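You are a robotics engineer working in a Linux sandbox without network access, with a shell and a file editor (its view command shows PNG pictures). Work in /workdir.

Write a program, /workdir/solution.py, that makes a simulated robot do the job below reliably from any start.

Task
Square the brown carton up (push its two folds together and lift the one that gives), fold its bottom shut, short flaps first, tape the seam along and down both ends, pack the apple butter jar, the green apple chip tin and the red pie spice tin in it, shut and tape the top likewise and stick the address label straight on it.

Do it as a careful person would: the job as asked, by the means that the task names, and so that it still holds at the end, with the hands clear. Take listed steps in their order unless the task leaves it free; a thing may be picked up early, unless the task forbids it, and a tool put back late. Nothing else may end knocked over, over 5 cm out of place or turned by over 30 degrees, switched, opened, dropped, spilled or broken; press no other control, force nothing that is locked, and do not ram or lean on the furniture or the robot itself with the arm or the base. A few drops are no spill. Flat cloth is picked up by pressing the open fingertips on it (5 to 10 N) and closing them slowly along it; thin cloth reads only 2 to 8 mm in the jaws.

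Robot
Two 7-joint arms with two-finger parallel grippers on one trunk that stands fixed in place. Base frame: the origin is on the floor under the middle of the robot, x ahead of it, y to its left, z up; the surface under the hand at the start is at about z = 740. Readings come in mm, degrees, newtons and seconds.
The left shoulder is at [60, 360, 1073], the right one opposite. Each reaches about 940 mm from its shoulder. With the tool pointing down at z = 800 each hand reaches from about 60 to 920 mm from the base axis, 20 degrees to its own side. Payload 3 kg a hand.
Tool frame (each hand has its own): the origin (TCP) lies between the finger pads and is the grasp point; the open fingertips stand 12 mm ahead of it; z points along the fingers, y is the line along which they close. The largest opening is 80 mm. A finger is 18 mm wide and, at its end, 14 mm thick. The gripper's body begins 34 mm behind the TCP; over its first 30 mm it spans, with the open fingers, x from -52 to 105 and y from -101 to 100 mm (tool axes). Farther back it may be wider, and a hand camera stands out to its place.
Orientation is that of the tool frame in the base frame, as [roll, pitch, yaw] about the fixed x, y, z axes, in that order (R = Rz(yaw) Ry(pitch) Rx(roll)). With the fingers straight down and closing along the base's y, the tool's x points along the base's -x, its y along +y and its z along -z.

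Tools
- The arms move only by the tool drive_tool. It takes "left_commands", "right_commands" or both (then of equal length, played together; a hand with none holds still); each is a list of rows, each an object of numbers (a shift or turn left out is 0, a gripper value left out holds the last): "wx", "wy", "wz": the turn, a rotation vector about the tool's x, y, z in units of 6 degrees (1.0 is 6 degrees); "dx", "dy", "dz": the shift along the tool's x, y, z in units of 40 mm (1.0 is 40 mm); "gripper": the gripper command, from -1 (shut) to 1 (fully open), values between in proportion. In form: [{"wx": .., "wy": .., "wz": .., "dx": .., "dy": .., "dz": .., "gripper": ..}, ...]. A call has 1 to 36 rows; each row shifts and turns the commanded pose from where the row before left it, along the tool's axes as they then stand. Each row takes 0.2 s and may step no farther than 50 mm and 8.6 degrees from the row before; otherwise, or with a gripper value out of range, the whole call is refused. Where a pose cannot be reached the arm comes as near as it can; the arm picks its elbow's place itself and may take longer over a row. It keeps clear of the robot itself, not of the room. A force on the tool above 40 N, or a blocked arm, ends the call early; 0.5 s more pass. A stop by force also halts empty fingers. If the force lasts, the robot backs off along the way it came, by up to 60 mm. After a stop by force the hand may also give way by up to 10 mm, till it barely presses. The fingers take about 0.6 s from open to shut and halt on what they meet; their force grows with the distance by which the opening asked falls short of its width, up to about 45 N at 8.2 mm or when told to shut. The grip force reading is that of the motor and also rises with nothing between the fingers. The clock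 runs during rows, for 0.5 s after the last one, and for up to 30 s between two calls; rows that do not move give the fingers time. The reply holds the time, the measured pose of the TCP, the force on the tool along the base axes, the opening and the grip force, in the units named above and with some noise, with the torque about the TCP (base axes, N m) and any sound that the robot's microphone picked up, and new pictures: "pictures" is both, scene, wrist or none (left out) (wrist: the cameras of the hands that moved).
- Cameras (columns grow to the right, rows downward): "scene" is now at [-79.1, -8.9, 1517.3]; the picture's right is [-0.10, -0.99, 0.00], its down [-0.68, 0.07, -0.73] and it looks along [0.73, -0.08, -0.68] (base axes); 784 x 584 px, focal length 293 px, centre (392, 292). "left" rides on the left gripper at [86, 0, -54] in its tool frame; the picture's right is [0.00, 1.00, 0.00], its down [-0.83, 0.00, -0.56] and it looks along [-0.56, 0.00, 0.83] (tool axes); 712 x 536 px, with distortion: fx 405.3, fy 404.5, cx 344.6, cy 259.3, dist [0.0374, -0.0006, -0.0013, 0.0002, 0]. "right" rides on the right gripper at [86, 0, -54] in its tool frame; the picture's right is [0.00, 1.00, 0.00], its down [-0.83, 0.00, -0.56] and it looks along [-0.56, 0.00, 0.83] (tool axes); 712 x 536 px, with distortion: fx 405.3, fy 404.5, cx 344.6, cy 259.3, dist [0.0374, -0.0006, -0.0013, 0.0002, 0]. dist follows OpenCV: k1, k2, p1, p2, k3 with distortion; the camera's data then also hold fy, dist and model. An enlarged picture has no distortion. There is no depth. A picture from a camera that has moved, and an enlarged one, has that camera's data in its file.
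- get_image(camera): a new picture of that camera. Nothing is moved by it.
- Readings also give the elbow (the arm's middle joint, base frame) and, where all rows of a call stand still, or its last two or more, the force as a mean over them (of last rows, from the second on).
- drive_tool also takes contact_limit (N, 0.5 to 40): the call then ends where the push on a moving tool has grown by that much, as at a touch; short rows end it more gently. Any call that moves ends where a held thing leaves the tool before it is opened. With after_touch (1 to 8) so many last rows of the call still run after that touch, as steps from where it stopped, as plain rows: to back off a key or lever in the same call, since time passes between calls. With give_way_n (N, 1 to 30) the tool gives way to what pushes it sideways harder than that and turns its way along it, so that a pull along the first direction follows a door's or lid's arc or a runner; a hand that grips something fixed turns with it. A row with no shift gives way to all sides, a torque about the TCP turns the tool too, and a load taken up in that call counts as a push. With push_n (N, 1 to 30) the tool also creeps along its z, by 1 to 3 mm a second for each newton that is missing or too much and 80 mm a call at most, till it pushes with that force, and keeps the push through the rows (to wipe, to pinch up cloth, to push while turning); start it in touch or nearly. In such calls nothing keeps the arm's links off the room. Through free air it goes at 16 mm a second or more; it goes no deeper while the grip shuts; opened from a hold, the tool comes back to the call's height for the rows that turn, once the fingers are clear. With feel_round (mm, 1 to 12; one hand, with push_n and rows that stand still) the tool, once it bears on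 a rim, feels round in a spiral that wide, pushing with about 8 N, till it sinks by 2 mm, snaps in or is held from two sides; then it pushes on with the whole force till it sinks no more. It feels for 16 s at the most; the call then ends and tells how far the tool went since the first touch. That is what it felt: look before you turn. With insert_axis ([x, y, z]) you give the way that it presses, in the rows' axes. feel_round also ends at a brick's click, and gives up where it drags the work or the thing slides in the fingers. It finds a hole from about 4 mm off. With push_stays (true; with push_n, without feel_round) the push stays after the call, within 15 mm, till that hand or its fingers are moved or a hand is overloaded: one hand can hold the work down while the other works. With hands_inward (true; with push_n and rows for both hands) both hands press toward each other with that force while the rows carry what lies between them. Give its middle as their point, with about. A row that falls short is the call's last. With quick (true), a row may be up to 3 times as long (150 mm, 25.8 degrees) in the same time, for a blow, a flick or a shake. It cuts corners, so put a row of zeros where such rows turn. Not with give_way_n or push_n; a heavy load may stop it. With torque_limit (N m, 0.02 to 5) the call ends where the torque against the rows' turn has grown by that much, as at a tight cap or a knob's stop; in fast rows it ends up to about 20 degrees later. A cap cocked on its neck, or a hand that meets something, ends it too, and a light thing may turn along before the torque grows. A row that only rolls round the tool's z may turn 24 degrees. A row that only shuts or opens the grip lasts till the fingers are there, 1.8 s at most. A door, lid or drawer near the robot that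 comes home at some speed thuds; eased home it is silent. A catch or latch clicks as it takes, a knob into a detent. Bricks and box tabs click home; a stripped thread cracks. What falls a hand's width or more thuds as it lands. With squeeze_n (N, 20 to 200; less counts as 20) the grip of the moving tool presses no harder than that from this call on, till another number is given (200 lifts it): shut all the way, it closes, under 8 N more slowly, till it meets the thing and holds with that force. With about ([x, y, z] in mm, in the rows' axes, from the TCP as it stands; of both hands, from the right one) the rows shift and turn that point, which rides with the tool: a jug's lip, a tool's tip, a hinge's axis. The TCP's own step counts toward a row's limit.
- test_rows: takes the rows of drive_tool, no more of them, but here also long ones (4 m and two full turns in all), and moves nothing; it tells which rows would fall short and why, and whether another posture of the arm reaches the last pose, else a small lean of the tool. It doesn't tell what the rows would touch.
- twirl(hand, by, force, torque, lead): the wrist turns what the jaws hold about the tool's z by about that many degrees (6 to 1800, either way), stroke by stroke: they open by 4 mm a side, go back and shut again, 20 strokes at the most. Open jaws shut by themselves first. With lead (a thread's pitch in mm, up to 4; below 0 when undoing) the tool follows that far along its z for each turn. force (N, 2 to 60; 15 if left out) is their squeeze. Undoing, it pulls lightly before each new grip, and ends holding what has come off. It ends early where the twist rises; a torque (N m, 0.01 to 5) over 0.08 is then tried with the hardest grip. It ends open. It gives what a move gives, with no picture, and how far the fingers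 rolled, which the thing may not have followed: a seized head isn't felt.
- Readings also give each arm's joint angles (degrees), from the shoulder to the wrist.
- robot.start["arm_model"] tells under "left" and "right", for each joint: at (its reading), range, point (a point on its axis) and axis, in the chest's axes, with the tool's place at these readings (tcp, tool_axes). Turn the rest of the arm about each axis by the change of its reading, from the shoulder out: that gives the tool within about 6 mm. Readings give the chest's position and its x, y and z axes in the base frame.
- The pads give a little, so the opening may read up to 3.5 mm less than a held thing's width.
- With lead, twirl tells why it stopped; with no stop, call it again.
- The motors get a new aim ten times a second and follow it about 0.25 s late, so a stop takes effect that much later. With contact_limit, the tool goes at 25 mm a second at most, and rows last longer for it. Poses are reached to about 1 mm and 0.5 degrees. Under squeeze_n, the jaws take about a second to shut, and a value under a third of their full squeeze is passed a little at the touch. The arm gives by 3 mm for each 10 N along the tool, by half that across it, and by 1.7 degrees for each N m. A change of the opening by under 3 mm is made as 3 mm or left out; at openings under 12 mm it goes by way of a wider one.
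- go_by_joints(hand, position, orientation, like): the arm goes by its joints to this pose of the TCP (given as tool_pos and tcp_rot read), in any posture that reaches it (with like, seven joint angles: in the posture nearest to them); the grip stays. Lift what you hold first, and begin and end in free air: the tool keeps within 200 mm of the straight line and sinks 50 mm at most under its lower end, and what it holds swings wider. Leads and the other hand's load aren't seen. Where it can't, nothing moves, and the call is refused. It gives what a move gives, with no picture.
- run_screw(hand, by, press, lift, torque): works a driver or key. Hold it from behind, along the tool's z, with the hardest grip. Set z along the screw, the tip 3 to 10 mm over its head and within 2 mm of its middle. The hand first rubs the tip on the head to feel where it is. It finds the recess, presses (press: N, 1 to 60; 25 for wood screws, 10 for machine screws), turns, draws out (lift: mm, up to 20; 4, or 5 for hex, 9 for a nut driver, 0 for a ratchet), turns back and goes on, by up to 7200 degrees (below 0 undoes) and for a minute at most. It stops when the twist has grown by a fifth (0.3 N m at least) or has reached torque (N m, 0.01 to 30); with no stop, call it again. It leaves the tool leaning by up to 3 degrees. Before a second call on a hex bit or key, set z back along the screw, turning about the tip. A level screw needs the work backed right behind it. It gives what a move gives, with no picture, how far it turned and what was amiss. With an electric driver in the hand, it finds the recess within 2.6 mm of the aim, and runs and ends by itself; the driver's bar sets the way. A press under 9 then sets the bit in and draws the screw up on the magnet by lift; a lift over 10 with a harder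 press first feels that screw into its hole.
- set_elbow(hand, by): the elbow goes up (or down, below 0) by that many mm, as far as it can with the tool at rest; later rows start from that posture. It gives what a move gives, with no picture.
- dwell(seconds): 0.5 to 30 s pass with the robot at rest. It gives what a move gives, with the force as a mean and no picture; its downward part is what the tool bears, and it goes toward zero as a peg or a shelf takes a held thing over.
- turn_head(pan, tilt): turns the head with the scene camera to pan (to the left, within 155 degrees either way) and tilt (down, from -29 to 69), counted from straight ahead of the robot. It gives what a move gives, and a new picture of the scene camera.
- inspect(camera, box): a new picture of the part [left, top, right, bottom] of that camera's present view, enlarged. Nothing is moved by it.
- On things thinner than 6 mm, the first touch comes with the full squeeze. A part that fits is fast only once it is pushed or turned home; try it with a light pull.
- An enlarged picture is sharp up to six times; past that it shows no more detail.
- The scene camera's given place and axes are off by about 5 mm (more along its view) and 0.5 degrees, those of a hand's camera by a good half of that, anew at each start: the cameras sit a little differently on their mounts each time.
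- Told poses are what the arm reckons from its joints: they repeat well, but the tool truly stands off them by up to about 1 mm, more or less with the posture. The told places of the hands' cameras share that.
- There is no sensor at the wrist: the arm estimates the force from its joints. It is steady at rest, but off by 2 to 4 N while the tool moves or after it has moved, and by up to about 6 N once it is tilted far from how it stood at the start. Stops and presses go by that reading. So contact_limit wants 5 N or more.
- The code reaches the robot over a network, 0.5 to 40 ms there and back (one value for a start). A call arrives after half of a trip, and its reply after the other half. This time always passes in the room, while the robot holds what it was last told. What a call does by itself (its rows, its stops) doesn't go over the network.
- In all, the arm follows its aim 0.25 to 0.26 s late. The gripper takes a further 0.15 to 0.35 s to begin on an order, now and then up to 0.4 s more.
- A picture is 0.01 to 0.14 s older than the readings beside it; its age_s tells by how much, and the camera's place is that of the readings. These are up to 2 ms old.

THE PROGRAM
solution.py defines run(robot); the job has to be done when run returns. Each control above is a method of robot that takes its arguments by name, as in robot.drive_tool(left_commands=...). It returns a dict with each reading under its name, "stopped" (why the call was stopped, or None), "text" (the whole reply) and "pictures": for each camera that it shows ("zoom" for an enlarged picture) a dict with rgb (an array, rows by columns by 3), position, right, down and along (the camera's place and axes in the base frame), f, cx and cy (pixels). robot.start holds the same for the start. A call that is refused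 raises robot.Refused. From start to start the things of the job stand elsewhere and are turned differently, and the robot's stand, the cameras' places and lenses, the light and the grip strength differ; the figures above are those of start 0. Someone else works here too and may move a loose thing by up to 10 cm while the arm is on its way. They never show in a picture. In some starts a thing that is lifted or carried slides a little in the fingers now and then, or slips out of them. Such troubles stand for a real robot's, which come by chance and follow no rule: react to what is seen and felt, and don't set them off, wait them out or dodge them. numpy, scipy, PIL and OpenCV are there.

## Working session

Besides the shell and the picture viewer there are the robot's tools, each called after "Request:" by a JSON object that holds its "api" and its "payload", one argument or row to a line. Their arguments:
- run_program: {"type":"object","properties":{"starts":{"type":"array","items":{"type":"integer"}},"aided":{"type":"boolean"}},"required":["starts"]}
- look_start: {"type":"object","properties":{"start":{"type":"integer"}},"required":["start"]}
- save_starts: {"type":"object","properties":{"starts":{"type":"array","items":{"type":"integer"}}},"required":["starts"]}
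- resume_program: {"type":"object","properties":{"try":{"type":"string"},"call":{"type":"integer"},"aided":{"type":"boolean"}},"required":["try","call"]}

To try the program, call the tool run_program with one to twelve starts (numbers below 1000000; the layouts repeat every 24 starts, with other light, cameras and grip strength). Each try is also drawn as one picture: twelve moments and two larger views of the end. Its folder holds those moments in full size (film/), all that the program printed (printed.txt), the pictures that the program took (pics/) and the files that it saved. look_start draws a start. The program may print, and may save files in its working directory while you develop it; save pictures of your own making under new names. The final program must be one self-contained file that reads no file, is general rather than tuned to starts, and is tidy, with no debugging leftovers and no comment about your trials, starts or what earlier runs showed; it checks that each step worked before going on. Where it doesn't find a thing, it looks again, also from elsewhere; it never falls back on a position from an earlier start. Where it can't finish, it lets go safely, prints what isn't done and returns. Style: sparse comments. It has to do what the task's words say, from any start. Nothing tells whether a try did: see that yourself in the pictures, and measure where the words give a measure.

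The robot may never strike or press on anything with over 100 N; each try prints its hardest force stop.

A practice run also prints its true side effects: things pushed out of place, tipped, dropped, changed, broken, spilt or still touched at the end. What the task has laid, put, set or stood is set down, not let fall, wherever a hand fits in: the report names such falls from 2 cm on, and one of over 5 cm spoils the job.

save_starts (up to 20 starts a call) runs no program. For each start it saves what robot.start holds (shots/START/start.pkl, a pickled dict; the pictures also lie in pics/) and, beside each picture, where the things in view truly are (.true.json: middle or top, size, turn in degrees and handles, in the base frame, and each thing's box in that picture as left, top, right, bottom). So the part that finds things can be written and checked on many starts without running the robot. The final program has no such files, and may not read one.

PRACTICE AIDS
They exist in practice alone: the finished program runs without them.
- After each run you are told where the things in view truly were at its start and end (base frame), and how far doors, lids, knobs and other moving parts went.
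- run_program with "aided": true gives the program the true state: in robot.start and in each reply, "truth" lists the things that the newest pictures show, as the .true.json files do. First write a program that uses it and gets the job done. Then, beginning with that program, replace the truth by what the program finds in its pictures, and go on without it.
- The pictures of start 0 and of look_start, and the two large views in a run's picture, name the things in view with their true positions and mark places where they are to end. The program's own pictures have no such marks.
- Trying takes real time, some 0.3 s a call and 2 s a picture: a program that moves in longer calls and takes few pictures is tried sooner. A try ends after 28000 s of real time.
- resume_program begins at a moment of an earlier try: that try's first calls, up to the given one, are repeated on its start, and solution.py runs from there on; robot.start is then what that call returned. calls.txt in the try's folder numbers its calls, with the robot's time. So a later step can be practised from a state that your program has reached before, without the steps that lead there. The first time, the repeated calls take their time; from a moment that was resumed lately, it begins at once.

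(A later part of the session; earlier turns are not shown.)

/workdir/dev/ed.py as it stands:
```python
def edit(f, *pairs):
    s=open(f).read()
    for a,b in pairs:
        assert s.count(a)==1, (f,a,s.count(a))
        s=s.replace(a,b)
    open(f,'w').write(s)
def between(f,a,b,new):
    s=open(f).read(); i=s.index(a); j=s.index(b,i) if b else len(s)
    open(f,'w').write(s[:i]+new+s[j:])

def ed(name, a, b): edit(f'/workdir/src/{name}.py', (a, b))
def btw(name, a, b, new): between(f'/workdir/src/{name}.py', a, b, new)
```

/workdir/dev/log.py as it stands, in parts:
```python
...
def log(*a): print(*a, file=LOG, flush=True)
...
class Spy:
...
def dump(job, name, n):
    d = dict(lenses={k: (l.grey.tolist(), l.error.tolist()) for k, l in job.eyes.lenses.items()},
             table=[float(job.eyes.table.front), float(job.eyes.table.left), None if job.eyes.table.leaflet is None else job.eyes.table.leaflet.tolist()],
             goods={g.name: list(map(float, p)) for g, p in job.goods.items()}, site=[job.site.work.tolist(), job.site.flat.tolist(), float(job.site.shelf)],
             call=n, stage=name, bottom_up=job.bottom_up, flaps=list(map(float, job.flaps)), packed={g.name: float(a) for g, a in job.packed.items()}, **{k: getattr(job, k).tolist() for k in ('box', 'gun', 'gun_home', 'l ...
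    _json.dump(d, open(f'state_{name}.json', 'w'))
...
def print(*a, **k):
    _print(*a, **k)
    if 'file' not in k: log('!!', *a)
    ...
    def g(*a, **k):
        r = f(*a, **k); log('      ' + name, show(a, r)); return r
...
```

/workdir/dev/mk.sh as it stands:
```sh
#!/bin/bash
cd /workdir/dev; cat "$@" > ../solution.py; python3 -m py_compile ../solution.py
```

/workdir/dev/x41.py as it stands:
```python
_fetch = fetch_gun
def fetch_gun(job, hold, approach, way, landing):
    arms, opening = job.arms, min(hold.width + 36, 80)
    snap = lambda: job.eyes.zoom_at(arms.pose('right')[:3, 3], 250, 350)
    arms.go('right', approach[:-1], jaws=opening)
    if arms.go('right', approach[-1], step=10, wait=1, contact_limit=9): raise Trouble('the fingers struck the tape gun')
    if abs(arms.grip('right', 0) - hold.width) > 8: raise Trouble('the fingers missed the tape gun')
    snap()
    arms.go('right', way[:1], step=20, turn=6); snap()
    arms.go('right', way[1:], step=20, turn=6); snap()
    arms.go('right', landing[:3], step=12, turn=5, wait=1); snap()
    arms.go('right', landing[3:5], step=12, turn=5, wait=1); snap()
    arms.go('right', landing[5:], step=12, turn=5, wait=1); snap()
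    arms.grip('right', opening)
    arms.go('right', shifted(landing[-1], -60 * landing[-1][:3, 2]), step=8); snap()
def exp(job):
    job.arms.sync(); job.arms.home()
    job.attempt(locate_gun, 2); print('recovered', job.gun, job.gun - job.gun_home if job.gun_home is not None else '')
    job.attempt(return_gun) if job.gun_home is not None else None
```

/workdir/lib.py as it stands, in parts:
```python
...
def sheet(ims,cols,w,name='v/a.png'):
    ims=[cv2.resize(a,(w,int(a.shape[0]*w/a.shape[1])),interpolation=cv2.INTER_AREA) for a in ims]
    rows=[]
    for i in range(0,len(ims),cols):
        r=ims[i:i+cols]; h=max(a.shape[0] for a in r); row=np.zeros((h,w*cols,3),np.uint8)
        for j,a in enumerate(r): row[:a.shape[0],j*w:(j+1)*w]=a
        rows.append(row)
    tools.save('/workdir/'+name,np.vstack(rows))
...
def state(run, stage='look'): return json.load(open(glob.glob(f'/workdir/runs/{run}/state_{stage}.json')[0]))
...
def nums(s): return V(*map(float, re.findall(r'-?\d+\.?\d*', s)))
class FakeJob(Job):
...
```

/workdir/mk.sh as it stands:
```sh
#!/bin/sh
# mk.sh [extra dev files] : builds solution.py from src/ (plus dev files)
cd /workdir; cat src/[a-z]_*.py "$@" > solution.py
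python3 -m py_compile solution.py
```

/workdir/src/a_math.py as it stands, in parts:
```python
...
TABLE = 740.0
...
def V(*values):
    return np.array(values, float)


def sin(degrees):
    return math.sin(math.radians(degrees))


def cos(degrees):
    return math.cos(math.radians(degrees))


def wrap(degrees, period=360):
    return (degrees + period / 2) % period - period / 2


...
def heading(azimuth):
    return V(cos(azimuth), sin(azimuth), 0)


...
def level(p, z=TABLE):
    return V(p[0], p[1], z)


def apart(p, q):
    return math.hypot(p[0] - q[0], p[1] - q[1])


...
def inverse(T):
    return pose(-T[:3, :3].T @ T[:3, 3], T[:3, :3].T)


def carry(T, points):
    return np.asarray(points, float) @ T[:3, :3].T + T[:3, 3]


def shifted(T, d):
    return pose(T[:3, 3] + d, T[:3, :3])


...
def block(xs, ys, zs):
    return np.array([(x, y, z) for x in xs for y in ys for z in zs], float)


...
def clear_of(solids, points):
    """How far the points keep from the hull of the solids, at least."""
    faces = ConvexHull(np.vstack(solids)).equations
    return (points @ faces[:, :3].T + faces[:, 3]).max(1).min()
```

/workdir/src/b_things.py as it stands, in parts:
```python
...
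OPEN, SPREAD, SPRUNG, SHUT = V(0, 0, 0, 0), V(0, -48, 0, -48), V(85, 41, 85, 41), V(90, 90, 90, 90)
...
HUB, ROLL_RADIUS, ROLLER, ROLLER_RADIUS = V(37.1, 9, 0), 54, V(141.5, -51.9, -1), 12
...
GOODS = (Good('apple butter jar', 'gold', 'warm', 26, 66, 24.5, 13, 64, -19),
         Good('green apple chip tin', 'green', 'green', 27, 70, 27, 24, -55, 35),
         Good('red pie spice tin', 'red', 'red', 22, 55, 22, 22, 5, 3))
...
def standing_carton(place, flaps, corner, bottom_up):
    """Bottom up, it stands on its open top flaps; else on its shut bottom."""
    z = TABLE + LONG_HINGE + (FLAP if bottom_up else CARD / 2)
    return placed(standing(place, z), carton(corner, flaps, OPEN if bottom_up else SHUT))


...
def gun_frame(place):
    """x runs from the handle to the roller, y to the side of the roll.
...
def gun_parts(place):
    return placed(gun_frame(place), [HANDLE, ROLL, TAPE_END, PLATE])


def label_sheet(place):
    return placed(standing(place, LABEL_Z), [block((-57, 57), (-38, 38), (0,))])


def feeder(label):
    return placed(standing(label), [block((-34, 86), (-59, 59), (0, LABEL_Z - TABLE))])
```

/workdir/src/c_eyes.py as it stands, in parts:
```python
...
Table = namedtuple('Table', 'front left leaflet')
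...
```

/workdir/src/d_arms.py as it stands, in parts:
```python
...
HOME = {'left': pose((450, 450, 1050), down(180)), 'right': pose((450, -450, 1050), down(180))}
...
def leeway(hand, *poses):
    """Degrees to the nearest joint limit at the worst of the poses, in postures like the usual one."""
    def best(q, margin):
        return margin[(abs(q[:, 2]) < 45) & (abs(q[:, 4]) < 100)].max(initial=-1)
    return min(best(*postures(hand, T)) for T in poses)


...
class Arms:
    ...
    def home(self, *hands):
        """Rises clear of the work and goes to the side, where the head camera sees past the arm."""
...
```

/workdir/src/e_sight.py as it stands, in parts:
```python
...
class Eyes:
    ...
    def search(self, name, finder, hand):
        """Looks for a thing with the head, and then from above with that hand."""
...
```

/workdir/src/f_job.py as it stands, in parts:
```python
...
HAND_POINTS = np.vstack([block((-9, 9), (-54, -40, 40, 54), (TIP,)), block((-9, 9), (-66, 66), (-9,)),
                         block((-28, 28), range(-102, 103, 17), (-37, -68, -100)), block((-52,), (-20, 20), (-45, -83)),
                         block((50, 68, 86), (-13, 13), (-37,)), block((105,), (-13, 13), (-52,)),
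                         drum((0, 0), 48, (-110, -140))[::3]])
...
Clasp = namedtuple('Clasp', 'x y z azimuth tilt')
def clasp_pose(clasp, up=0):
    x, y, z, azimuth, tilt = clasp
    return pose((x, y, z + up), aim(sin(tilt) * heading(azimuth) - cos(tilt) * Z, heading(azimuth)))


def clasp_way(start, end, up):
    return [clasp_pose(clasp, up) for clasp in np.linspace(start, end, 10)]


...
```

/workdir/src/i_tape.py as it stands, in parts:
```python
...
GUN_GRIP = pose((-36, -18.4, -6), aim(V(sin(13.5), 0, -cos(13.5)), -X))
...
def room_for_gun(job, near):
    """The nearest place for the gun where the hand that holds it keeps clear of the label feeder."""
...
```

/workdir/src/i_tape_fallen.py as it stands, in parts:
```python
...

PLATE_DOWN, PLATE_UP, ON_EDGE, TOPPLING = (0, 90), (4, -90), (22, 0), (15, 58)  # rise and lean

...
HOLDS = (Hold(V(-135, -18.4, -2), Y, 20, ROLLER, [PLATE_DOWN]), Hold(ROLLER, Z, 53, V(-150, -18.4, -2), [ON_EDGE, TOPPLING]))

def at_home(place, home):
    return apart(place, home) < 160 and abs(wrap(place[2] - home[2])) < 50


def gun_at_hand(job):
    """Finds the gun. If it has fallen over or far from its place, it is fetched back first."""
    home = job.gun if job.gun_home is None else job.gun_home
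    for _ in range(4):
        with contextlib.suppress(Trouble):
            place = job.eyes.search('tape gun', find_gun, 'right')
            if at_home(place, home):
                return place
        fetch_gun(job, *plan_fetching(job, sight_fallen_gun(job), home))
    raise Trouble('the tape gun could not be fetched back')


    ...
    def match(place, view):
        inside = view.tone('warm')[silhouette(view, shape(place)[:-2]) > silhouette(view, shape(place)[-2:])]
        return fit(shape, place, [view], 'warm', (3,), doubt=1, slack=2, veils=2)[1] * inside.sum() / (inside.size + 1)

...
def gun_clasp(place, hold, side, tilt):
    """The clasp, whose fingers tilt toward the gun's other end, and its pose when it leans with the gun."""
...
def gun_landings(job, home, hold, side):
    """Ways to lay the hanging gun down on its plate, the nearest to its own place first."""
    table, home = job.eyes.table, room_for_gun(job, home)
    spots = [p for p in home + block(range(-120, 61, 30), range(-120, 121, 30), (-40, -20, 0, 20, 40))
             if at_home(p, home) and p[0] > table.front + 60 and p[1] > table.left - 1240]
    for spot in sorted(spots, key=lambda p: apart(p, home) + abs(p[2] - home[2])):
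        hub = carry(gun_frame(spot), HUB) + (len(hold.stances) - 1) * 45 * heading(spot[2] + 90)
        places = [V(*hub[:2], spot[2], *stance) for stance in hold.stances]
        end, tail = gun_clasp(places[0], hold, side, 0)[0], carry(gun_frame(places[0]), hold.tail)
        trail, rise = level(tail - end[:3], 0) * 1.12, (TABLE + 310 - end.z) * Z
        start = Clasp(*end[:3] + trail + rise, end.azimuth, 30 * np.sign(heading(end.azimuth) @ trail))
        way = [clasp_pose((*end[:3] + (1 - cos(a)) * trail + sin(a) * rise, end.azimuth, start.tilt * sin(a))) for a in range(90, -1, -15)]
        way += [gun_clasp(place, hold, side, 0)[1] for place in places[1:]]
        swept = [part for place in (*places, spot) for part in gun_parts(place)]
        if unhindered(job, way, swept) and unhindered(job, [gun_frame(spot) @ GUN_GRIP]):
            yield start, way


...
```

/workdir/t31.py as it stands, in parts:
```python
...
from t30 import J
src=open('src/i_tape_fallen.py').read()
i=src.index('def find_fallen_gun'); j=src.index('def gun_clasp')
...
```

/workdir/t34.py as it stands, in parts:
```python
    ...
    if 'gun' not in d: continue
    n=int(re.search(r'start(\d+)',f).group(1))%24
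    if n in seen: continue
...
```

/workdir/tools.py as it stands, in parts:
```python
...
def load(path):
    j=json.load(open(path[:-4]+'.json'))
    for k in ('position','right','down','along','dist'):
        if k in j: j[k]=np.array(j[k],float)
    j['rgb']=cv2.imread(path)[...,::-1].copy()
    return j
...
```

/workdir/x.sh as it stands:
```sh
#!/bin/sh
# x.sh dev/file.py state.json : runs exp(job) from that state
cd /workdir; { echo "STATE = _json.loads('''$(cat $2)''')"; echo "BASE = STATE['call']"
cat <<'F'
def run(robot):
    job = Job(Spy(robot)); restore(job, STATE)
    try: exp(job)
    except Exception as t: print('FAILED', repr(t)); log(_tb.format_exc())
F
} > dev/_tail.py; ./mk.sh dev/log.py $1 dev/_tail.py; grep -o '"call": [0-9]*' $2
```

View /workdir/v/a.png

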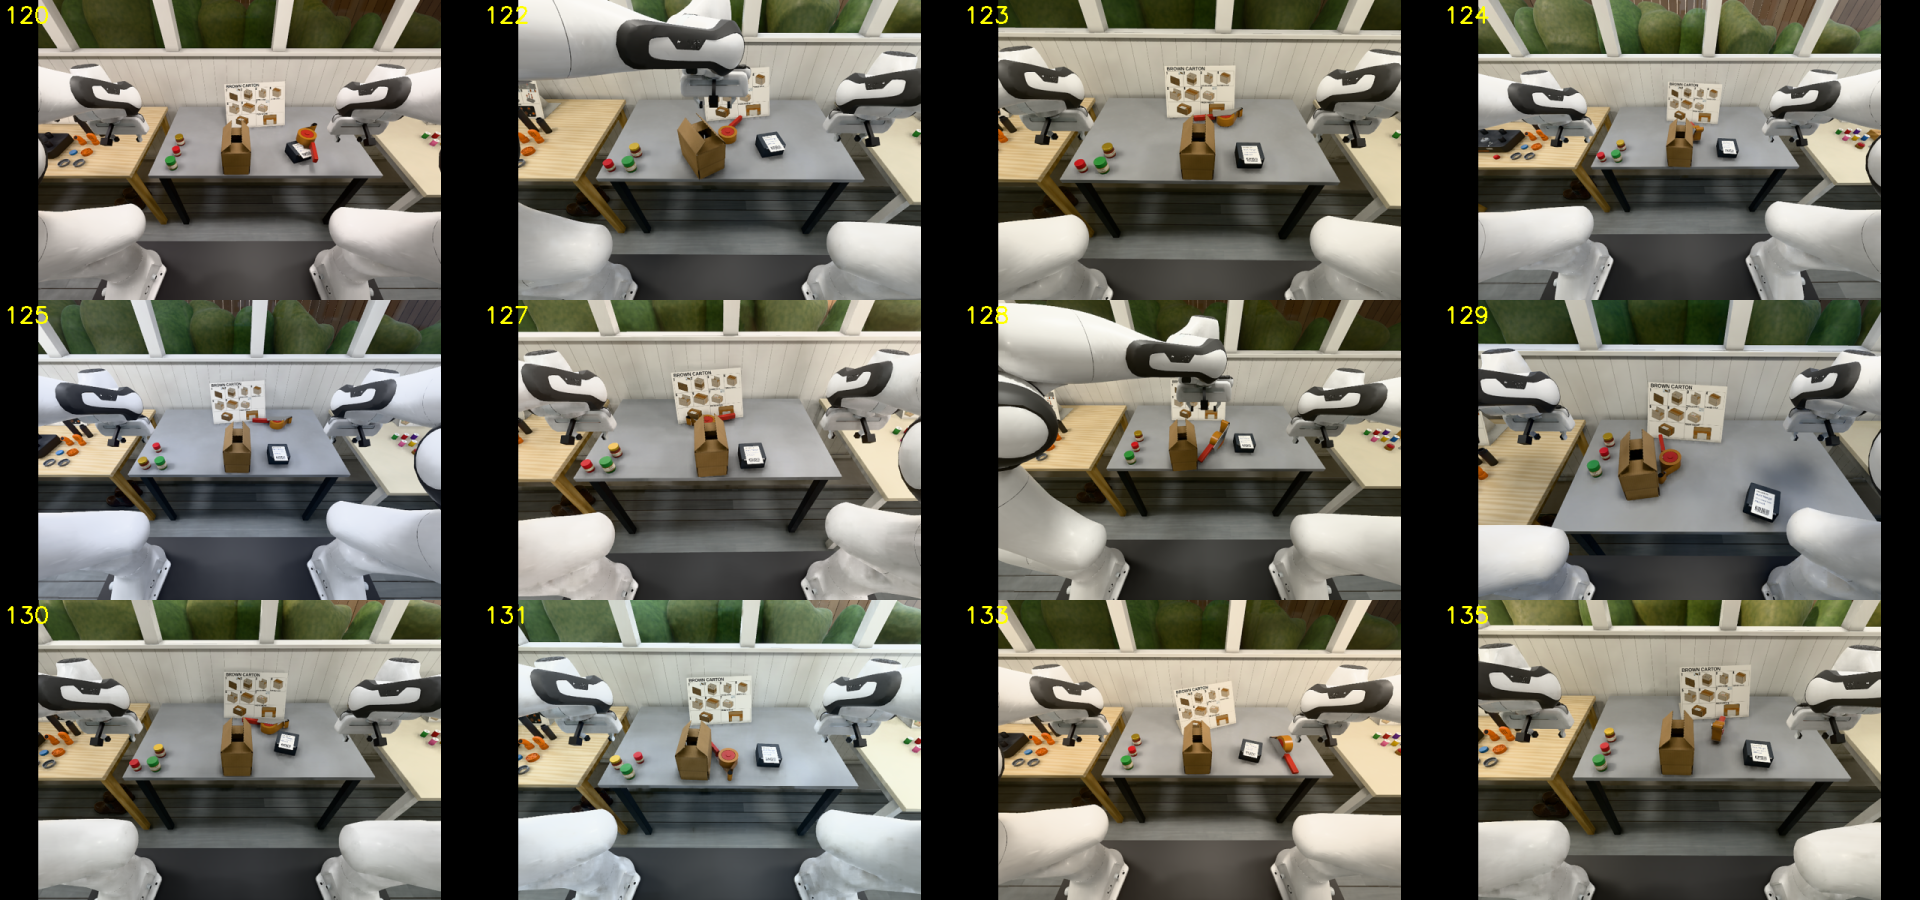

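```bash
cd /workdir && cat > t33.py <<'E'
from lib import *
class E: pass
def case(run):
    d=state(run,'fold1'); s=[l for l in open(f'runs/{run}/printed.txt') if 'sighted' in l][-1]; v=nums(s)
    job=FakeJob(v[5:8],True); job.eyes=E(); t=d['table']; job.eyes.table=Table(t[0],t[1],None if t[2] is None else np.array(t[2]))
    job.flaps=V(*d['flaps']); job.goods={g:V(*d['goods'][g.name]) for g in GOODS}; job.label=V(*d['label']); job.gun_home=job.gun=V(*d['gun']); return job,v[:5]
def why(job, poses, held=()):
    points = np.vstack([*(carry(T, HAND_POINTS) for T in poses), *held]); L=job.eyes.table.leaflet
    return ' '.join(f'{k}={v:.0f}' for k,v,m in (('z',points[:,2].min()-TABLE,-2),('lee',leeway('right',*poses),5),('box',clear_of(job.standing_carton(),points),8),('feeder',clear_of(feeder(job.label) + label_sheet(job.label),points),8),
      ('leaf',99 if L is None else clear_of([[level(p, TABLE + z) + (z - 40) / 3 * X for p in L for z in (40, 270)]],points),8)) if v<=m)
RUNS=[f'106_start{n}' for n in (123,124,125,127,129,130,131,135)]
if __name__=='__main__':
  for run in RUNS:
    job,place=case(run); home=job.gun_home; L=job.eyes.table.leaflet
    gun = np.vstack([*gun_parts(place), carry(gun_frame(place), block(range(-140, -20, 8), (-28, -8), (-18, 14)))])
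    print(run,place,'leaflet',None if L is None else (L.min(0),L.max(0)),'front',job.eyes.table.front)
    for tilt, hold, side in itertools.product((0, 20, 40), HOLDS, (1, -1)):
        start, T = gun_clasp(place, hold, side, tilt)
        x, y, z = carry(inverse(T), gun).T
        if abs(T[2,1])>0.78: continue
        approach = clasp_way(Clasp(*HOME['right'][:3, 3], 180, 0), start._replace(z=1020), 0) + [shifted(T, -60 * T[:3, 2]), T]
        print('  ',hold.width,np.array(start).round(),'self' if ((z < -38) & (abs(x - 26) < 78) & (abs(y) < 104)).any() else '',why(job,approach[-3:]), len(list(itertools.islice(gun_landings(job, home, hold, side), 2))))
E
python3 t33.py
```

```text
106_start123 [ 942.  -152.2  274.4    2.7  -92.7] leaflet None front 508.0
   20 [956.  21. 763. 274.   0.]  lee=-1 2
   20 [956.  21. 763.  94.  -0.]  lee=-1 2
   20 [956.  21. 763. 274.  20.]  lee=-1 2
   20 [956.  21. 763.  94. -20.]  lee=-1 2
   20 [956.  21. 763. 274.  40.]  lee=-1 2
   20 [956.  21. 763.  94. -40.]  z=-5 lee=-1 2
106_start124 [ 811.  -120.   188.6   20.3   -1.4] leaflet (array([ 980., -160.]), array([1148.,   -8.])) front 556.0
   53 [ 735. -132.  888.  368.    0.]  box=-30 0
   53 [ 735. -132.  888.  188.   -0.]  box=-30 0
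   53 [ 735. -132.  888.  368.   20.]  box=-35 0
   53 [ 735. -132.  888.  188.  -20.]  box=-35 0
   53 [ 735. -132.  888.  368.   40.]  box=-44 0
   53 [ 735. -132.  888.  188.  -40.]  box=-44 0
106_start125 [ 968.4 -289.1  261.6    3.2  -94.4] leaflet (array([1000.,  -52.]), array([1124.,   72.])) front 508.0
   20 [1021. -123.  762.  261.    0.]  lee=-1 2
   20 [1021. -123.  762.   81.   -0.]  lee=-1 leaf=-28 2
   20 [1021. -123.  762.  261.   20.]  lee=-1 leaf=-24 2
   20 [1021. -123.  762.   81.  -20.]  lee=-1 leaf=-40 2
   20 [1021. -123.  762.  261.   40.]  lee=-1 leaf=-54 2
   20 [1021. -123.  762.   81.  -40.]  z=-6 lee=-1 leaf=-54 2
106_start127 [889.4  66.5 105.6  -0.5  91.9] leaflet (array([952.,  -4.]), array([1120.,  288.])) front 504.0
   20 [962. -92. 768. 286.  -0.]  lee=-1 2
   20 [962. -92. 768. 106.   0.]  lee=-1 2
   20 [962. -92. 768. 286. -20.]  lee=-1 2
   20 [962. -92. 768. 106.  20.]  lee=-1 2
   20 [962. -92. 768. 286. -40.]  lee=-1 2
   20 [962. -92. 768. 106.  40.]  lee=-1 2
106_start129 [595.   42.6 190.5  -2.   92.9] leaflet (array([748., -88.]), array([872., 188.])) front 256.0
   20 [759. 101. 773. 370.  -0.]  lee=-1 leaf=-53 2
   20 [759. 101. 773. 190.   0.]  lee=-1 leaf=-39 2
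   20 [759. 101. 773. 370. -20.]  lee=-1 leaf=-54 2
   20 [759. 101. 773. 190.  20.]  lee=-1 leaf=-54 2
   20 [759. 101. 773. 370. -40.]  lee=-1 leaf=-55 2
   20 [759. 101. 773. 190.  40.]  lee=-1 leaf=-55 2
106_start130 [ 886.1 -192.4  250.9    2.5  -91.4] leaflet (array([1028., -164.]), array([1124.,  -52.])) front 508.0
   20 [968. -39. 763. 251.   0.]  lee=-1 leaf=-18 2
   20 [968. -39. 763.  71.  -0.]  lee=-1 leaf=-18 2
   20 [968. -39. 763. 251.  20.]  lee=-1 leaf=-15 2
   20 [968. -39. 763.  71. -20.]  lee=-1 leaf=-15 2
   20 [968. -39. 763. 251.  40.]  lee=-1 leaf=-8 2
   20 [968. -39. 763.  71. -40.]  z=-5 lee=-1 leaf=-8 2
106_start131 [608.4 -53.2 211.6  -1.5  88.2] leaflet (array([892., -44.]), array([1072.,  120.])) front 456.0
   20 [741.  60. 773. 392.  -0.]  lee=-1 box=-24 2
   20 [741.  60. 773. 212.   0.]  lee=-1 box=-24 2
   20 [741.  60. 773. 392. -20.]  lee=-1 box=-11 2
   20 [741.  60. 773. 212.  20.]  lee=-1 box=-11 2
   20 [741.  60. 773. 392. -40.]  lee=-1 box=2 2
   20 [741.  60. 773. 212.  40.]  lee=-1 box=2 2
106_start135 [ 773.6 -207.   160.7   19.9    2.3] leaflet (array([ 952., -140.]), array([1124.,   -4.])) front 508.0
   53 [ 702. -178.  888.  341.    0.]   0
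   53 [ 702. -178.  888.  161.   -0.]   0
   53 [ 702. -178.  888.  341.   20.]  box=5 0
   53 [ 702. -178.  888.  161.  -20.]  box=5 0
   53 [ 702. -178.  888.  341.   40.]  box=1 0
   53 [ 702. -178.  888.  161.  -40.]  box=1 0
```

```bash
cd /workdir && for f in $(grep -l "right hand): the held thing" runs/*/printed.txt); do d=$(dirname $f); echo "$d: $(grep -c 'right hand): the held' $f) $(grep -o 'row [0-9]* (right' $f | tr '\n' ' ') | $(tail -1 $f | cut -c1-70)"; [ -f $d/log.txt ] && grep "right hand): the held" $d/log.txt | grep -v '^!!' | grep drive | cut -c1-110; done; head -3 runs/103_start192/calls.txt | cut -c1-300
```

```text
runs/056_start7: 1 row 30 (right row 3 (right  | FAILED tape1 at call 255: Trouble('stopped in row 3 (right hand): the 
255 [574.7] drive tape_seam:1421>put_gun_down:1278 |r p625.7,-38.7,1163.5 F-2.5,0.5,-0.6 o0.0 g15 q-11,13,29,1
runs/056_start8: 1 row 12 (right  | FAILED tape1 at call 230: Trouble('stopped in row 12 (right hand): the
230 [511.1] drive tape_seam:1421>put_gun_down:1278 |r p871.3,-473.5,800.2 F0.8,-0.4,4.0 o0.0 g30 q-9,63,1,64,-
runs/057_start7: 1 row 24 (right  | FAILED Trouble('stopped in row 24 (right hand): the held thing left th
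199 [426.6] drive exp:1797 |r p746.3,-358.2,977.3 F0.0,0.1,1.3 T-0.18,0.06,-0.06 o0.0 g16 q13,23,-14,108,9,33,
runs/059_start7: 1 row 33 (right  | done to upright, call 240
193 [430.3] drive put_gun_down:1831>put_gun_down:1305 |r p686.2,-380.8,933.8 F-0.5,0.5,0.4 o0.0 g16 q21,20,-23
runs/061_start1: 1 row 14 (right  | FAILED tape2 at call 456: Trouble('the tape gun is not to be seen')
189 [435.6] drive put_gun_down:1844>put_gun_down:1310 |r p689.0,-241.3,1124.8 F-2.2,-3.4,-1.8 o0.0 g19 q18,23,
runs/070_start0: 1 row 12 (right  | FAILED gunback at call 442: Trouble('the tape gun is not to be seen')
402 [885.9] drive put_gun_down:1948>put_gun_down:1412 |r p657.9,-208.7,1078.3 F-2.4,0.0,-0.1 o0.0 g35 q1,19,-5
runs/070_start9: 1 row 7 (right  | FAILED label at call 432: Trouble('a pose was out of reach')
364 [768.3] drive tape_seam:1578>take_gun:1397 |r p500.6,-555.5,857.5 F-0.2,0.6,-1.3 T-0.13,0.14,0.06 o0.0 g18
runs/073_start0: 1 row 12 (right  | FAILED Trouble('stopped in row 12 (right hand): the held thing left th
403 [886.1] drive exp:2001>put_gun_down:1426 |r p657.4,-212.6,1075.6 F-2.5,-0.3,0.2 T-0.07,-0.23,-0.18 o0.0 g3
runs/075_start26: 1 row 1 (right  | FAILED tape1 at call 218: OutOfReach('a pose was out of reach')
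172 [382.9] drive tape_seam:1595>run_tape:1519 |r p777.7,17.4,1139.6 F-1.0,-1.3,0.8 T-0.16,-0.16,-0.16 o0.0 g3
173 [383.9] drive tape_seam:1597>leave_seam:1552 |r p777.7,17.4,1139.3 F-0.7,-1.4,0.9 T-0.15,-0.15,-0.14 o0.0 
runs/075_start44: 1 row 6 (right  | done to gunback, call 538
165 [368.8] drive tape_seam:1592>take_gun:1411 |r p744.1,-463.5,846.7 F2.0,0.8,-2.5 T-0.03,0.00,0.08 o0.0 g21 
runs/079_start126: 1 row 7 (right  | Stopped: neither hand gets at the address label. Not done: sticking th
runs/082_start126: 1 row 6 (right  | done to gunback, call 473
369 [792.5] drive tape_seam:1638>take_gun:1454 |r p682.8,-446.7,849.8 F-1.0,0.8,-1.7 T-0.14,0.00,0.00 o0.0 g28
runs/082_start136: 1 row 7 (right  | done to gunback, call 468
157 [347.8] drive tape_seam:1638>take_gun:1454 |r p721.0,-473.1,868.0 F-1.6,0.7,0.9 T-0.02,-0.01,-0.03 o0.0 g3
runs/084_start151: 1 row 8 (right  | done to gunback, call 495
387 [817.1] drive tape_seam:1641>run_tape:1563 |r p631.9,-398.6,983.0 F-0.8,2.1,-0.8 T-0.02,-0.12,0.12 o0.0 g1
runs/087_start163: 1 row 7 (right  | The carton is packed, taped and labelled.
runs/096_start1044: 1 row 6 (right  | done to gunback, call 490
380 [815.4] drive tape_seam:1640>take_gun:1456 |r p703.2,-563.9,843.9 F-0.8,0.0,2.3 T0.13,-0.05,-0.19 o0.0 g32
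runs/096_start165: 1 row 5 (right  | done to gunback, call 482
375 [816.5] drive tape_seam:1643>run_tape:1565 |r p723.4,-441.4,926.9 F-1.1,-0.6,1.0 T-0.13,-0.08,0.15 o0.0 g3
runs/098_start181: 1 row 5 (right  | Stopped: the green apple chip tin is not to be seen. Not done: packing
runs/098_start184: 2 row 5 (right row 36 (right  | The carton is packed, taped and labelled.
runs/098_start185: 1 row 12 (right  | Stopped: a pose was out of reach. Not done: putting the tape gun back.
runs/098_start188: 1 row 5 (right  | The carton is packed, taped and labelled.
runs/099_start186: 1 row 5 (right  | FAILED tape1 at call 231: Trouble('the tape gun is not to be seen')
161 [354.3] drive tape_seam:1643>run_tape:1567 |r p714.9,-89.2,1150.6 F-0.8,-0.4,0.7 T-0.06,-0.16,-0.33 o0.0 g
runs/102_start125: 1 row 6 (right  | drop 2.9 LOST a pose was out of reach
167 [326.2] drive drop_gun:2234>take_gun:1483 |r p698.2,-412.4,845.0 F-2.5,0.3,-1.3 o0.0 g21 q9,31,-13,116,26,
runs/103_start191: 1 row 7 (right  | The carton is packed, taped and labelled.
runs/103_start192: 1 row 12 (right  | Stopped: it is not clear how the tape gun lies. Not done: putting the 
runs/103_start199: 1 row 4 (right  | Stopped: it is not clear how the tape gun lies. Not done: taping the b
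runs/103_start200: 1 row 10 (right  | The carton is packed, taped and labelled.
1 3.5 s drive_tool
2 4.5 s turn_head
3 4.9 s inspect
```

```bash
cd /workdir && cat > t36.py <<'E'
from lib import *
def layouts():
    seen={}
    for f in sorted(glob.glob('runs/*/state_fold1.json'),reverse=True):
        d=json.load(open(f)); n=int(re.search(r'start(\d+)',f).group(1))%24
        if n not in seen and 'gun' in d and len(d['table'])==3 and 'flaps' in d: seen[n]=d
    return dict(sorted(seen.items()))
class E: pass
def job_of(d,bottom_up=True):
    job=FakeJob(d['box'],bottom_up); job.eyes=E(); t=d['table']; job.eyes.table=Table(t[0],t[1],None if t[2] is None else np.array(t[2]))
    job.flaps=SPRUNG; job.goods={}; job.label=V(*d['label']); job.gun_home=V(*d['gun']); job.gun=room_for_gun(job,job.gun_home); return job
def top(job,extra=(),name=''):
    im=np.full((480,560,3),255,np.uint8)
    def px(p): return np.column_stack([(250-p[:,1])*.5,(1200-p[:,0])*.5]).astype(np.int32)
    def poly(s,c): cv2.polylines(im,[cv2.convexHull(px(np.asarray(s)))],True,c,1,cv2.LINE_AA)
    t=job.eyes.table; poly(block((t.front,t.front+700),(t.left,t.left-1300),(0,)),(0,0,0))
    if t.leaflet is not None: poly(t.leaflet,(0,160,0))
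    for s in feeder(job.label)+label_sheet(job.label): poly(s,(0,0,255))
    poly(np.vstack(job.standing_carton()),(150,100,0))
    for s in gun_parts(job.gun): poly(s,(255,0,0))
    for s,c in extra: poly(s,c)
    cv2.putText(im,name,(5,25),0,.9,(0,0,0),2); return im
if __name__=='__main__':
    L=layouts(); print(list(L)); sheet([top(job_of(d),name=str(n)) for n,d in L.items()],6,320)
E
python3 t36.py
```

```text
[0, 1, 2, 3, 4, 5, 6, 7, 8, 9, 10, 11, 12, 13, 14, 15, 16, 17, 18, 19, 20, 21, 22, 23]
```

View /workdir/v/a.png

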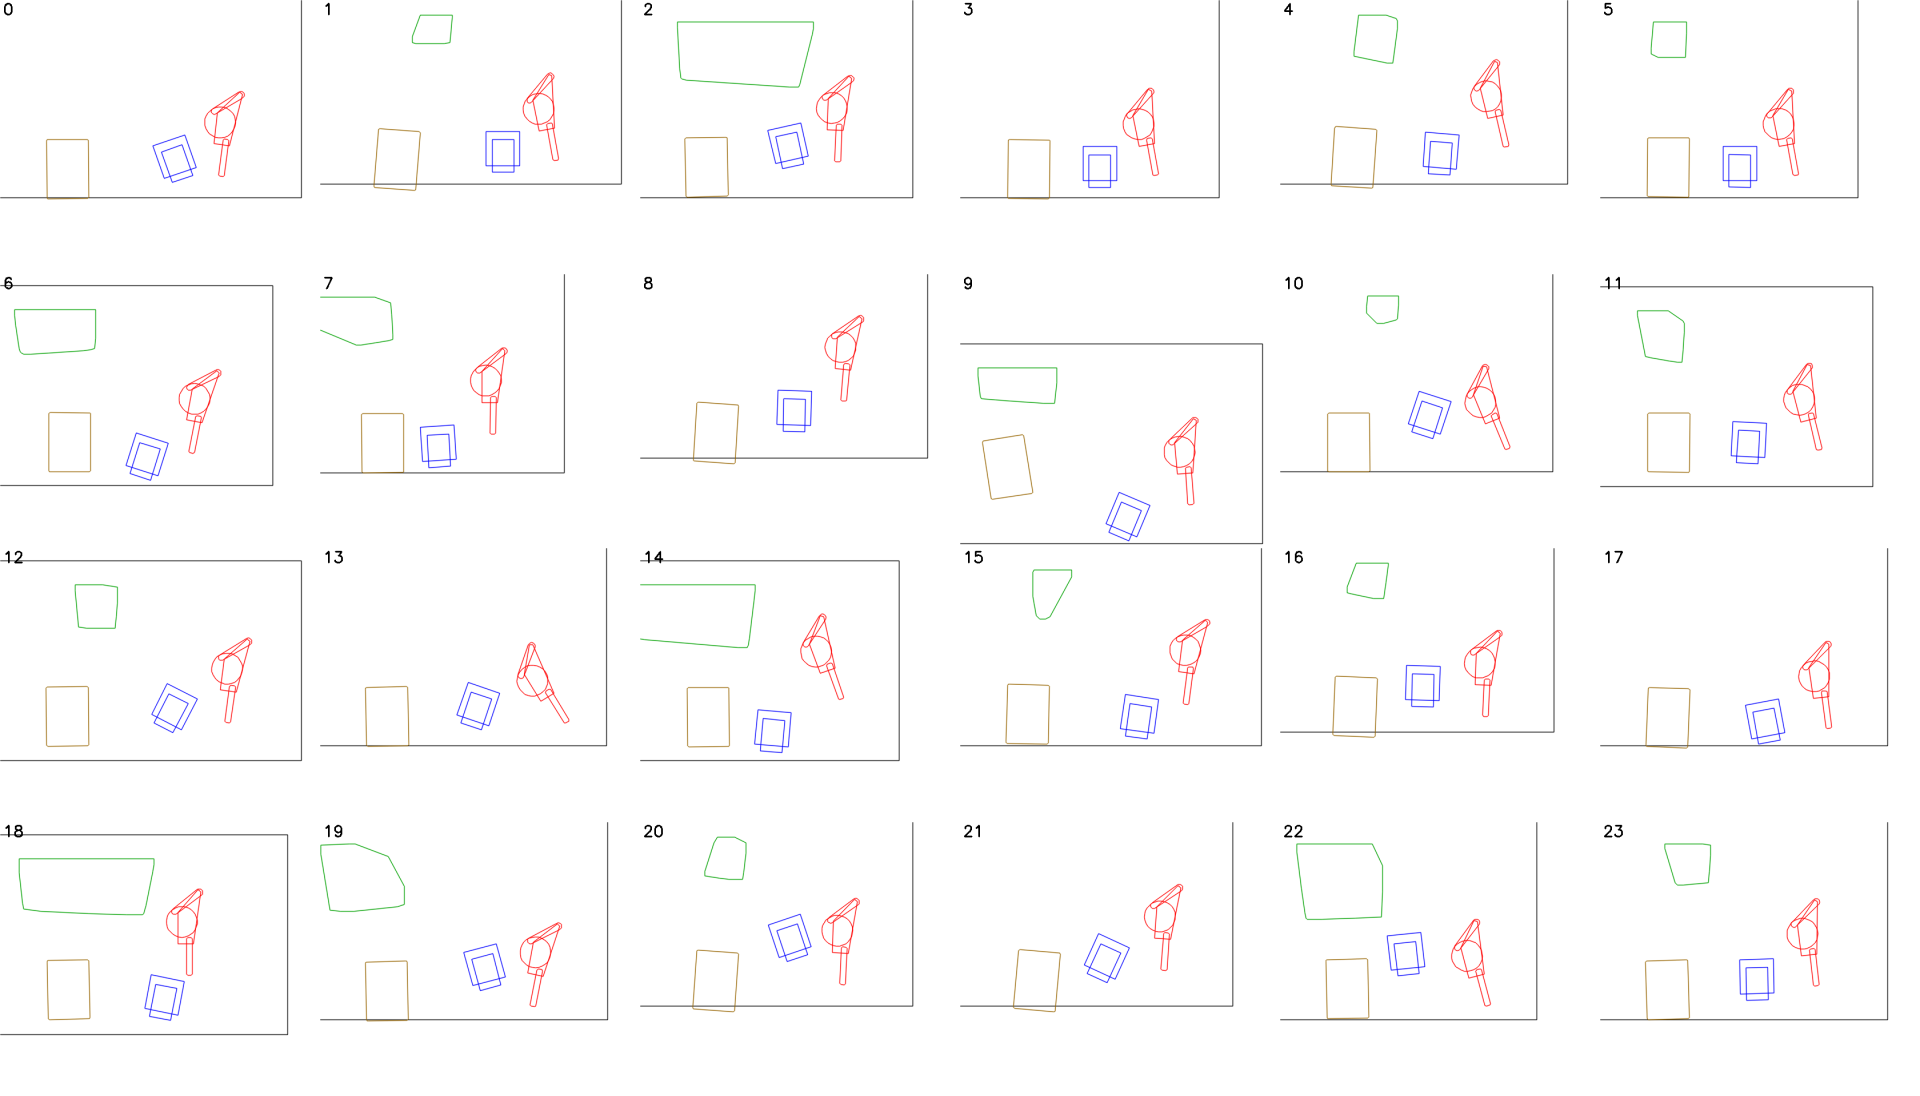

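```bash
cd /workdir && cat > t37.py <<'E'
from t36 import *
from t33 import why
def land(job,spot,hold,side):
        hub = carry(gun_frame(spot), HUB) + (len(hold.stances) - 1) * 45 * heading(spot[2] + 90)
        places = [V(*hub[:2], spot[2], *stance) for stance in hold.stances]
        end, tail = gun_clasp(places[0], hold, side, 0)[0], carry(gun_frame(places[0]), hold.tail)
        trail, rise = level(tail - end[:3], 0) * 1.12, (TABLE + 310 - end.z) * Z
        start = Clasp(*end[:3] + trail + rise, end.azimuth, 30 * np.sign(heading(end.azimuth) @ trail))
        way = [clasp_pose((*end[:3] + (1 - cos(a)) * trail + sin(a) * rise, end.azimuth, start.tilt * sin(a))) for a in range(90, -1, -15)]
        way += [gun_clasp(place, hold, side, 0)[1] for place in places[1:]]
        return way,[part for place in (*places, spot) for part in gun_parts(place)]
L=layouts()
for n in (4,15):
  job=job_of(L[n]); print(n,job.gun)
  for d in ((-60,-30,0),(-120,-30,0),(-120,-60,-30)):
    for side in (1,-1):
        way,swept=land(job,job.gun+d,HOLDS[1],side); print(d,side,[round(leeway('right',T)) for T in way],way[-1][:3,3],why(job,way,swept))
print({n:[len(list(itertools.islice(gun_landings(job_of(d),V(*d['gun']),h,s),3))) for h in HOLDS for s in (1,-1)] for n,d in L.items()})
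E
python3 t37.py
```

```text
4 [ 828.6 -489.2   13.4]
(-60, -30, 0) 1 [66, 46, 21, -1, -1, -1, -1, -1] [ 894.4 -487.3  848.1] lee=-1
(-60, -30, 0) -1 [15, 18, 18, -1, -1, -1, -1, -1] [ 894.4 -487.3  848.1] lee=-1
(-120, -30, 0) 1 [64, 65, 49, 37, 30, 33, 43, -1] [ 834.4 -487.3  848.1] lee=-1
(-120, -30, 0) -1 [9, 18, 21, 21, 21, 24, 27, -1] [ 834.4 -487.3  848.1] lee=-1
(-120, -60, -30) 1 [71, 54, 34, 8, -1, -1, 23, -1] [ 833.5 -584.4  848.1] lee=-1
(-120, -60, -30) -1 [39, 45, 34, 8, -1, -1, 23, -1] [ 833.5 -584.4  848.1] lee=-1
15 [ 803.9 -542.2   -7.5]
(-60, -30, 0) 1 [65, 43, 13, -1, -1, -1, -1, -1] [ 872.8 -587.3  848.1] lee=-1
(-60, -30, 0) -1 [33, 36, 13, -1, -1, -1, -1, -1] [ 872.8 -587.3  848.1] lee=-1
(-120, -30, 0) 1 [65, 62, 45, 30, 22, 26, 38, -1] [ 812.8 -587.3  848.1] lee=-1
(-120, -30, 0) -1 [27, 33, 36, 30, 22, 25, 36, -1] [ 812.8 -587.3  848.1] lee=-1
(-120, -60, -30) 1 [71, 52, 32, 5, -1, -1, 21, -1] [ 788.  -679.8  848.1] lee=-1
(-120, -60, -30) -1 [57, 52, 32, 5, -1, -1, 21, -1] [ 788.  -679.8  848.1] lee=-1
{0: [3, 3, 3, 3], 1: [3, 3, 0, 0], 2: [3, 3, 3, 3], 3: [3, 3, 3, 3], 4: [3, 3, 0, 0], 5: [3, 3, 3, 3], 6: [3, 3, 3, 3], 7: [3, 3, 3, 3], 8: [0, 0, 0, 0], 9: [3, 3, 3, 3], 10: [3, 3, 3, 0], 11: [3, 3, 3, 1], 12: [3, 3, 3, 3], 13: [3, 3, 1, 0], 14: [3, 3, 0, 0], 15: [3, 3, 0, 0], 16: [3, 3, 3, 3], 17: [3, 3, 3, 1], 18: [3, 3, 0, 0], 19: [3, 3, 3, 3], 20: [3, 3, 3, 3], 21: [3, 3, 1, 1], 22: [3, 3, 3, 3], 23: [3, 3, 2, 2]}
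```

```bash
cd /workdir/dev && python3 - <<'E'
from ed import *
ed('i_tape_fallen','''def at_home(place, home):
    return apart(place, home) < 160 and abs(wrap(place[2] - home[2])) < 50
''','''def at_hand(place, home):
    """Whether the gun can be taken in the usual way when it lies on its plate there."""
    near = apart(place, home) < 220 and -95 < wrap(place[2] - home[2]) < 50
    return apart(place, home) < 20 or near and leeway('right', gun_frame(place) @ GUN_GRIP) > 5
''')
ed('i_tape_fallen','if at_home(place, home):','if at_hand(place, home):')
ed('i_tape_fallen','''    spots = [p for p in home + block(range(-120, 61, 30), range(-120, 121, 30), (-40, -20, 0, 20, 40))
             if at_home(p, home) and p[0] > table.front + 60 and p[1] > table.left - 1240]
    for spot in sorted(spots, key=lambda p: apart(p, home) + abs(p[2] - home[2])):''','''    spots = [p for p in home + block(range(-180, 61, 30), range(-120, 121, 30), range(-80, 41, 20))
             if apart(p, home) < 190 and p[0] > table.front + 100 and p[1] > table.left - 1200]
    for spot in sorted(spots, key=lambda p: apart(p, home) + abs(p[2] - home[2])):''')
ed('i_tape_fallen','(22, 0), (15, 58)','(21, 0), (18, 45)')
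E
cd ..; sed -i 's/^for n in (4,15):/for n in ():/' t37.py; time python3 t37.py; grep -n "drop_gun" runs/106_start135/log.txt | tail -4 | cut -c1-120
```

```text
{0: [3, 3, 3, 3], 1: [3, 3, 1, 1], 2: [3, 3, 3, 3], 3: [3, 3, 3, 3], 4: [3, 3, 3, 3], 5: [3, 3, 3, 3], 6: [3, 3, 3, 3], 7: [3, 3, 3, 3], 8: [3, 3, 1, 1], 9: [3, 3, 3, 3], 10: [3, 3, 3, 3], 11: [3, 3, 3, 3], 12: [3, 3, 3, 3], 13: [3, 3, 3, 3], 14: [3, 3, 3, 3], 15: [3, 3, 3, 3], 16: [3, 3, 3, 3], 17: [3, 3, 3, 3], 18: [3, 3, 2, 2], 19: [3, 3, 3, 3], 20: [3, 3, 3, 3], 21: [3, 3, 3, 3], 22: [3, 3, 3, 3], 23: [3, 3, 3, 3]}
240:165 [367.5] drive drop_gun:2253>take_gun:1485 |r p768.1,-554.9,882.9 F-0.3,-0.9,-4.3 o22.0 g39 q2,41,-20,93,24,36,-2
241:166 [373.9] drive drops:2264>drop_gun:2257 |r p668.4,-205.6,1143.1 F1.3,1.0,-4.8 o22.0 g39 q14,16,-20,102,72,90,55 
242:167 [375.8] drive drops:2264>drop_gun:2258 |r p668.3,-205.7,1143.1 F1.4,1.7,-1.1 o60.0 g0 q14,16,-20,102,72,90,55 he
243:168 [379.1] drive drop_gun:2261>home:728 |r p448.7,-449.2,1051.2 F-0.3,0.5,-0.3 o60.0 g0 q12,-27,-23,147,-12,59,-3 
real	0m52.056s
user	0m51.826s
sys	0m0.358s
```

```bash
cd /workdir && cat > bed.py <<'E'
import sys, json, re
run=sys.argv[1]; d=json.load(open(f'runs/{run}/state_fold1.json'))
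L=[l for l in open(f'runs/{run}/log.txt') if re.match(r'\d+ .*drop_gun:\d+>home',l)]
d['call']=int(L[-1].split()[0]); d['gun_home']=d['gun']; json.dump(d,open('dev/s_bed.json','w'))
E
python3 bed.py 106_start135; ./x.sh dev/x41.py dev/s_bed.json
```

```text
"call": 168
```

Request:
{"api": "resume_program", "payload": {
  "try": "106_start135",
  "call": 168,
  "aided": true
}}

```text
start 135: the program ran to its end; ended at 488 s after 61 calls; force stops 1, the hardest at 40 N; side effects: none; picture: runs/107_start135/film.png
truly, at the start (base frame, mm): brown carton middle [666.0, -47.0, 742.0], turned -100.0 degrees; apple butter jar middle [575.0, 115.0, 773.0], turned 104.0 degrees; brown carton inside top [622.0, -39.0, 813.0], turned -100.0 degrees; green apple chip tin middle [836.0, 120.0, 775.0], turned -22.0 degrees; red pie spice tin middle [704.0, 114.0, 767.0], turned -105.0 degrees; address label middle [592.0, -377.0, 815.0], turned -98.0 degrees; brown carton back bottom flap middle [556.0, -169.0, 751.0], turned to 0.0 degrees (shut 90.0, open 0.0); brown carton back wall middle [641.0, -185.0, 751.0], turned to 178.0 degrees (shut 90.0, open 0.0); label feeder middle [618.0, -381.0, 777.0], turned -98.0 degrees; brown carton back top flap middle [726.0, -200.0, 751.0], turned to 0.0 degrees (shut 90.0, open 0.0); brown carton front bottom flap middle [581.0, -32.0, 742.0], turned to 0.0 degrees (shut 90.0, open 0.0); brown carton left bottom flap middle [591.0, -3.0, 748.0], turned to 0.0 degrees (shut 90.0, open 0.0); brown carton left wall middle [672.0, -18.0, 748.0], turned to 2.0 degrees (shut 90.0, open 0.0); brown carton front top flap middle [751.0, -63.0, 742.0], turned to 0.0 degrees (shut 90.0, open 0.0); brown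 carton left top flap middle [753.0, -32.0, 748.0], turned to 0.0 degrees (shut 90.0, open 0.0)
truly, at the end (base frame, mm): brown carton middle [616.0, -60.0, 861.0], turned -1.0 degrees; apple butter jar middle [758.0, 376.0, 773.0], turned 104.0 degrees; brown carton inside top [617.0, 12.0, 906.0], turned -1.0 degrees; green apple chip tin middle [558.0, 375.0, 775.0], turned -22.0 degrees; red pie spice tin middle [658.0, 377.0, 767.0], turned -60.0 degrees; address label middle [592.0, -377.0, 815.0], turned -98.0 degrees; label feeder middle [618.0, -381.0, 777.0], turned -98.0 degrees; brown carton back bottom flap middle [618.0, 59.0, 938.0], turned to 43.2 degrees (shut 90.0, open 0.0); brown carton back wall middle [619.0, 84.0, 861.0], turned to 90.2 degrees (shut 90.0, open 0.0)
truly, parts that move: brown carton back bottom flap turns from 90 (shut) to 0 (open) degrees: 0 at the start, -15.1 to 89.9 on the way, 43.2 at the end; brown carton back wall turns from 90 (shut) to 0 (open) degrees: 178 at the start, 45 to 178 on the way, 90.2 at the end; brown carton back top flap turns from 90 (shut) to 0 (open) degrees: 0 at the start, 0 to 6 on the way, 1.3 at the end; brown carton front bottom flap turns from 90 (shut) to 0 (open) degrees: 0 at the start, -1.2 to 89.7 on the way, 37.2 at the end; brown carton left bottom flap turns from 90 (shut) to 0 (open) degrees: 0 at the start, 0 to 112 on the way, 85.9 at the end; brown carton left wall turns from 90 (shut) to 0 (open) degrees: 2 at the start, 2 to 135 on the way, 89.8 at the end; brown carton front top flap turns from 90 (shut) to 0 (open) degrees: 0 at the start, 0 to 1.8 on the way, 0.4 at the end; brown carton left top flap turns from 90 (shut) to 0 (open) degrees: 0 at the start, 0 to 0 on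 the way, 0 at the end
recovered [ 660.7 -584.7  -23.3] [-143.2  -42.6  -15.8]
```

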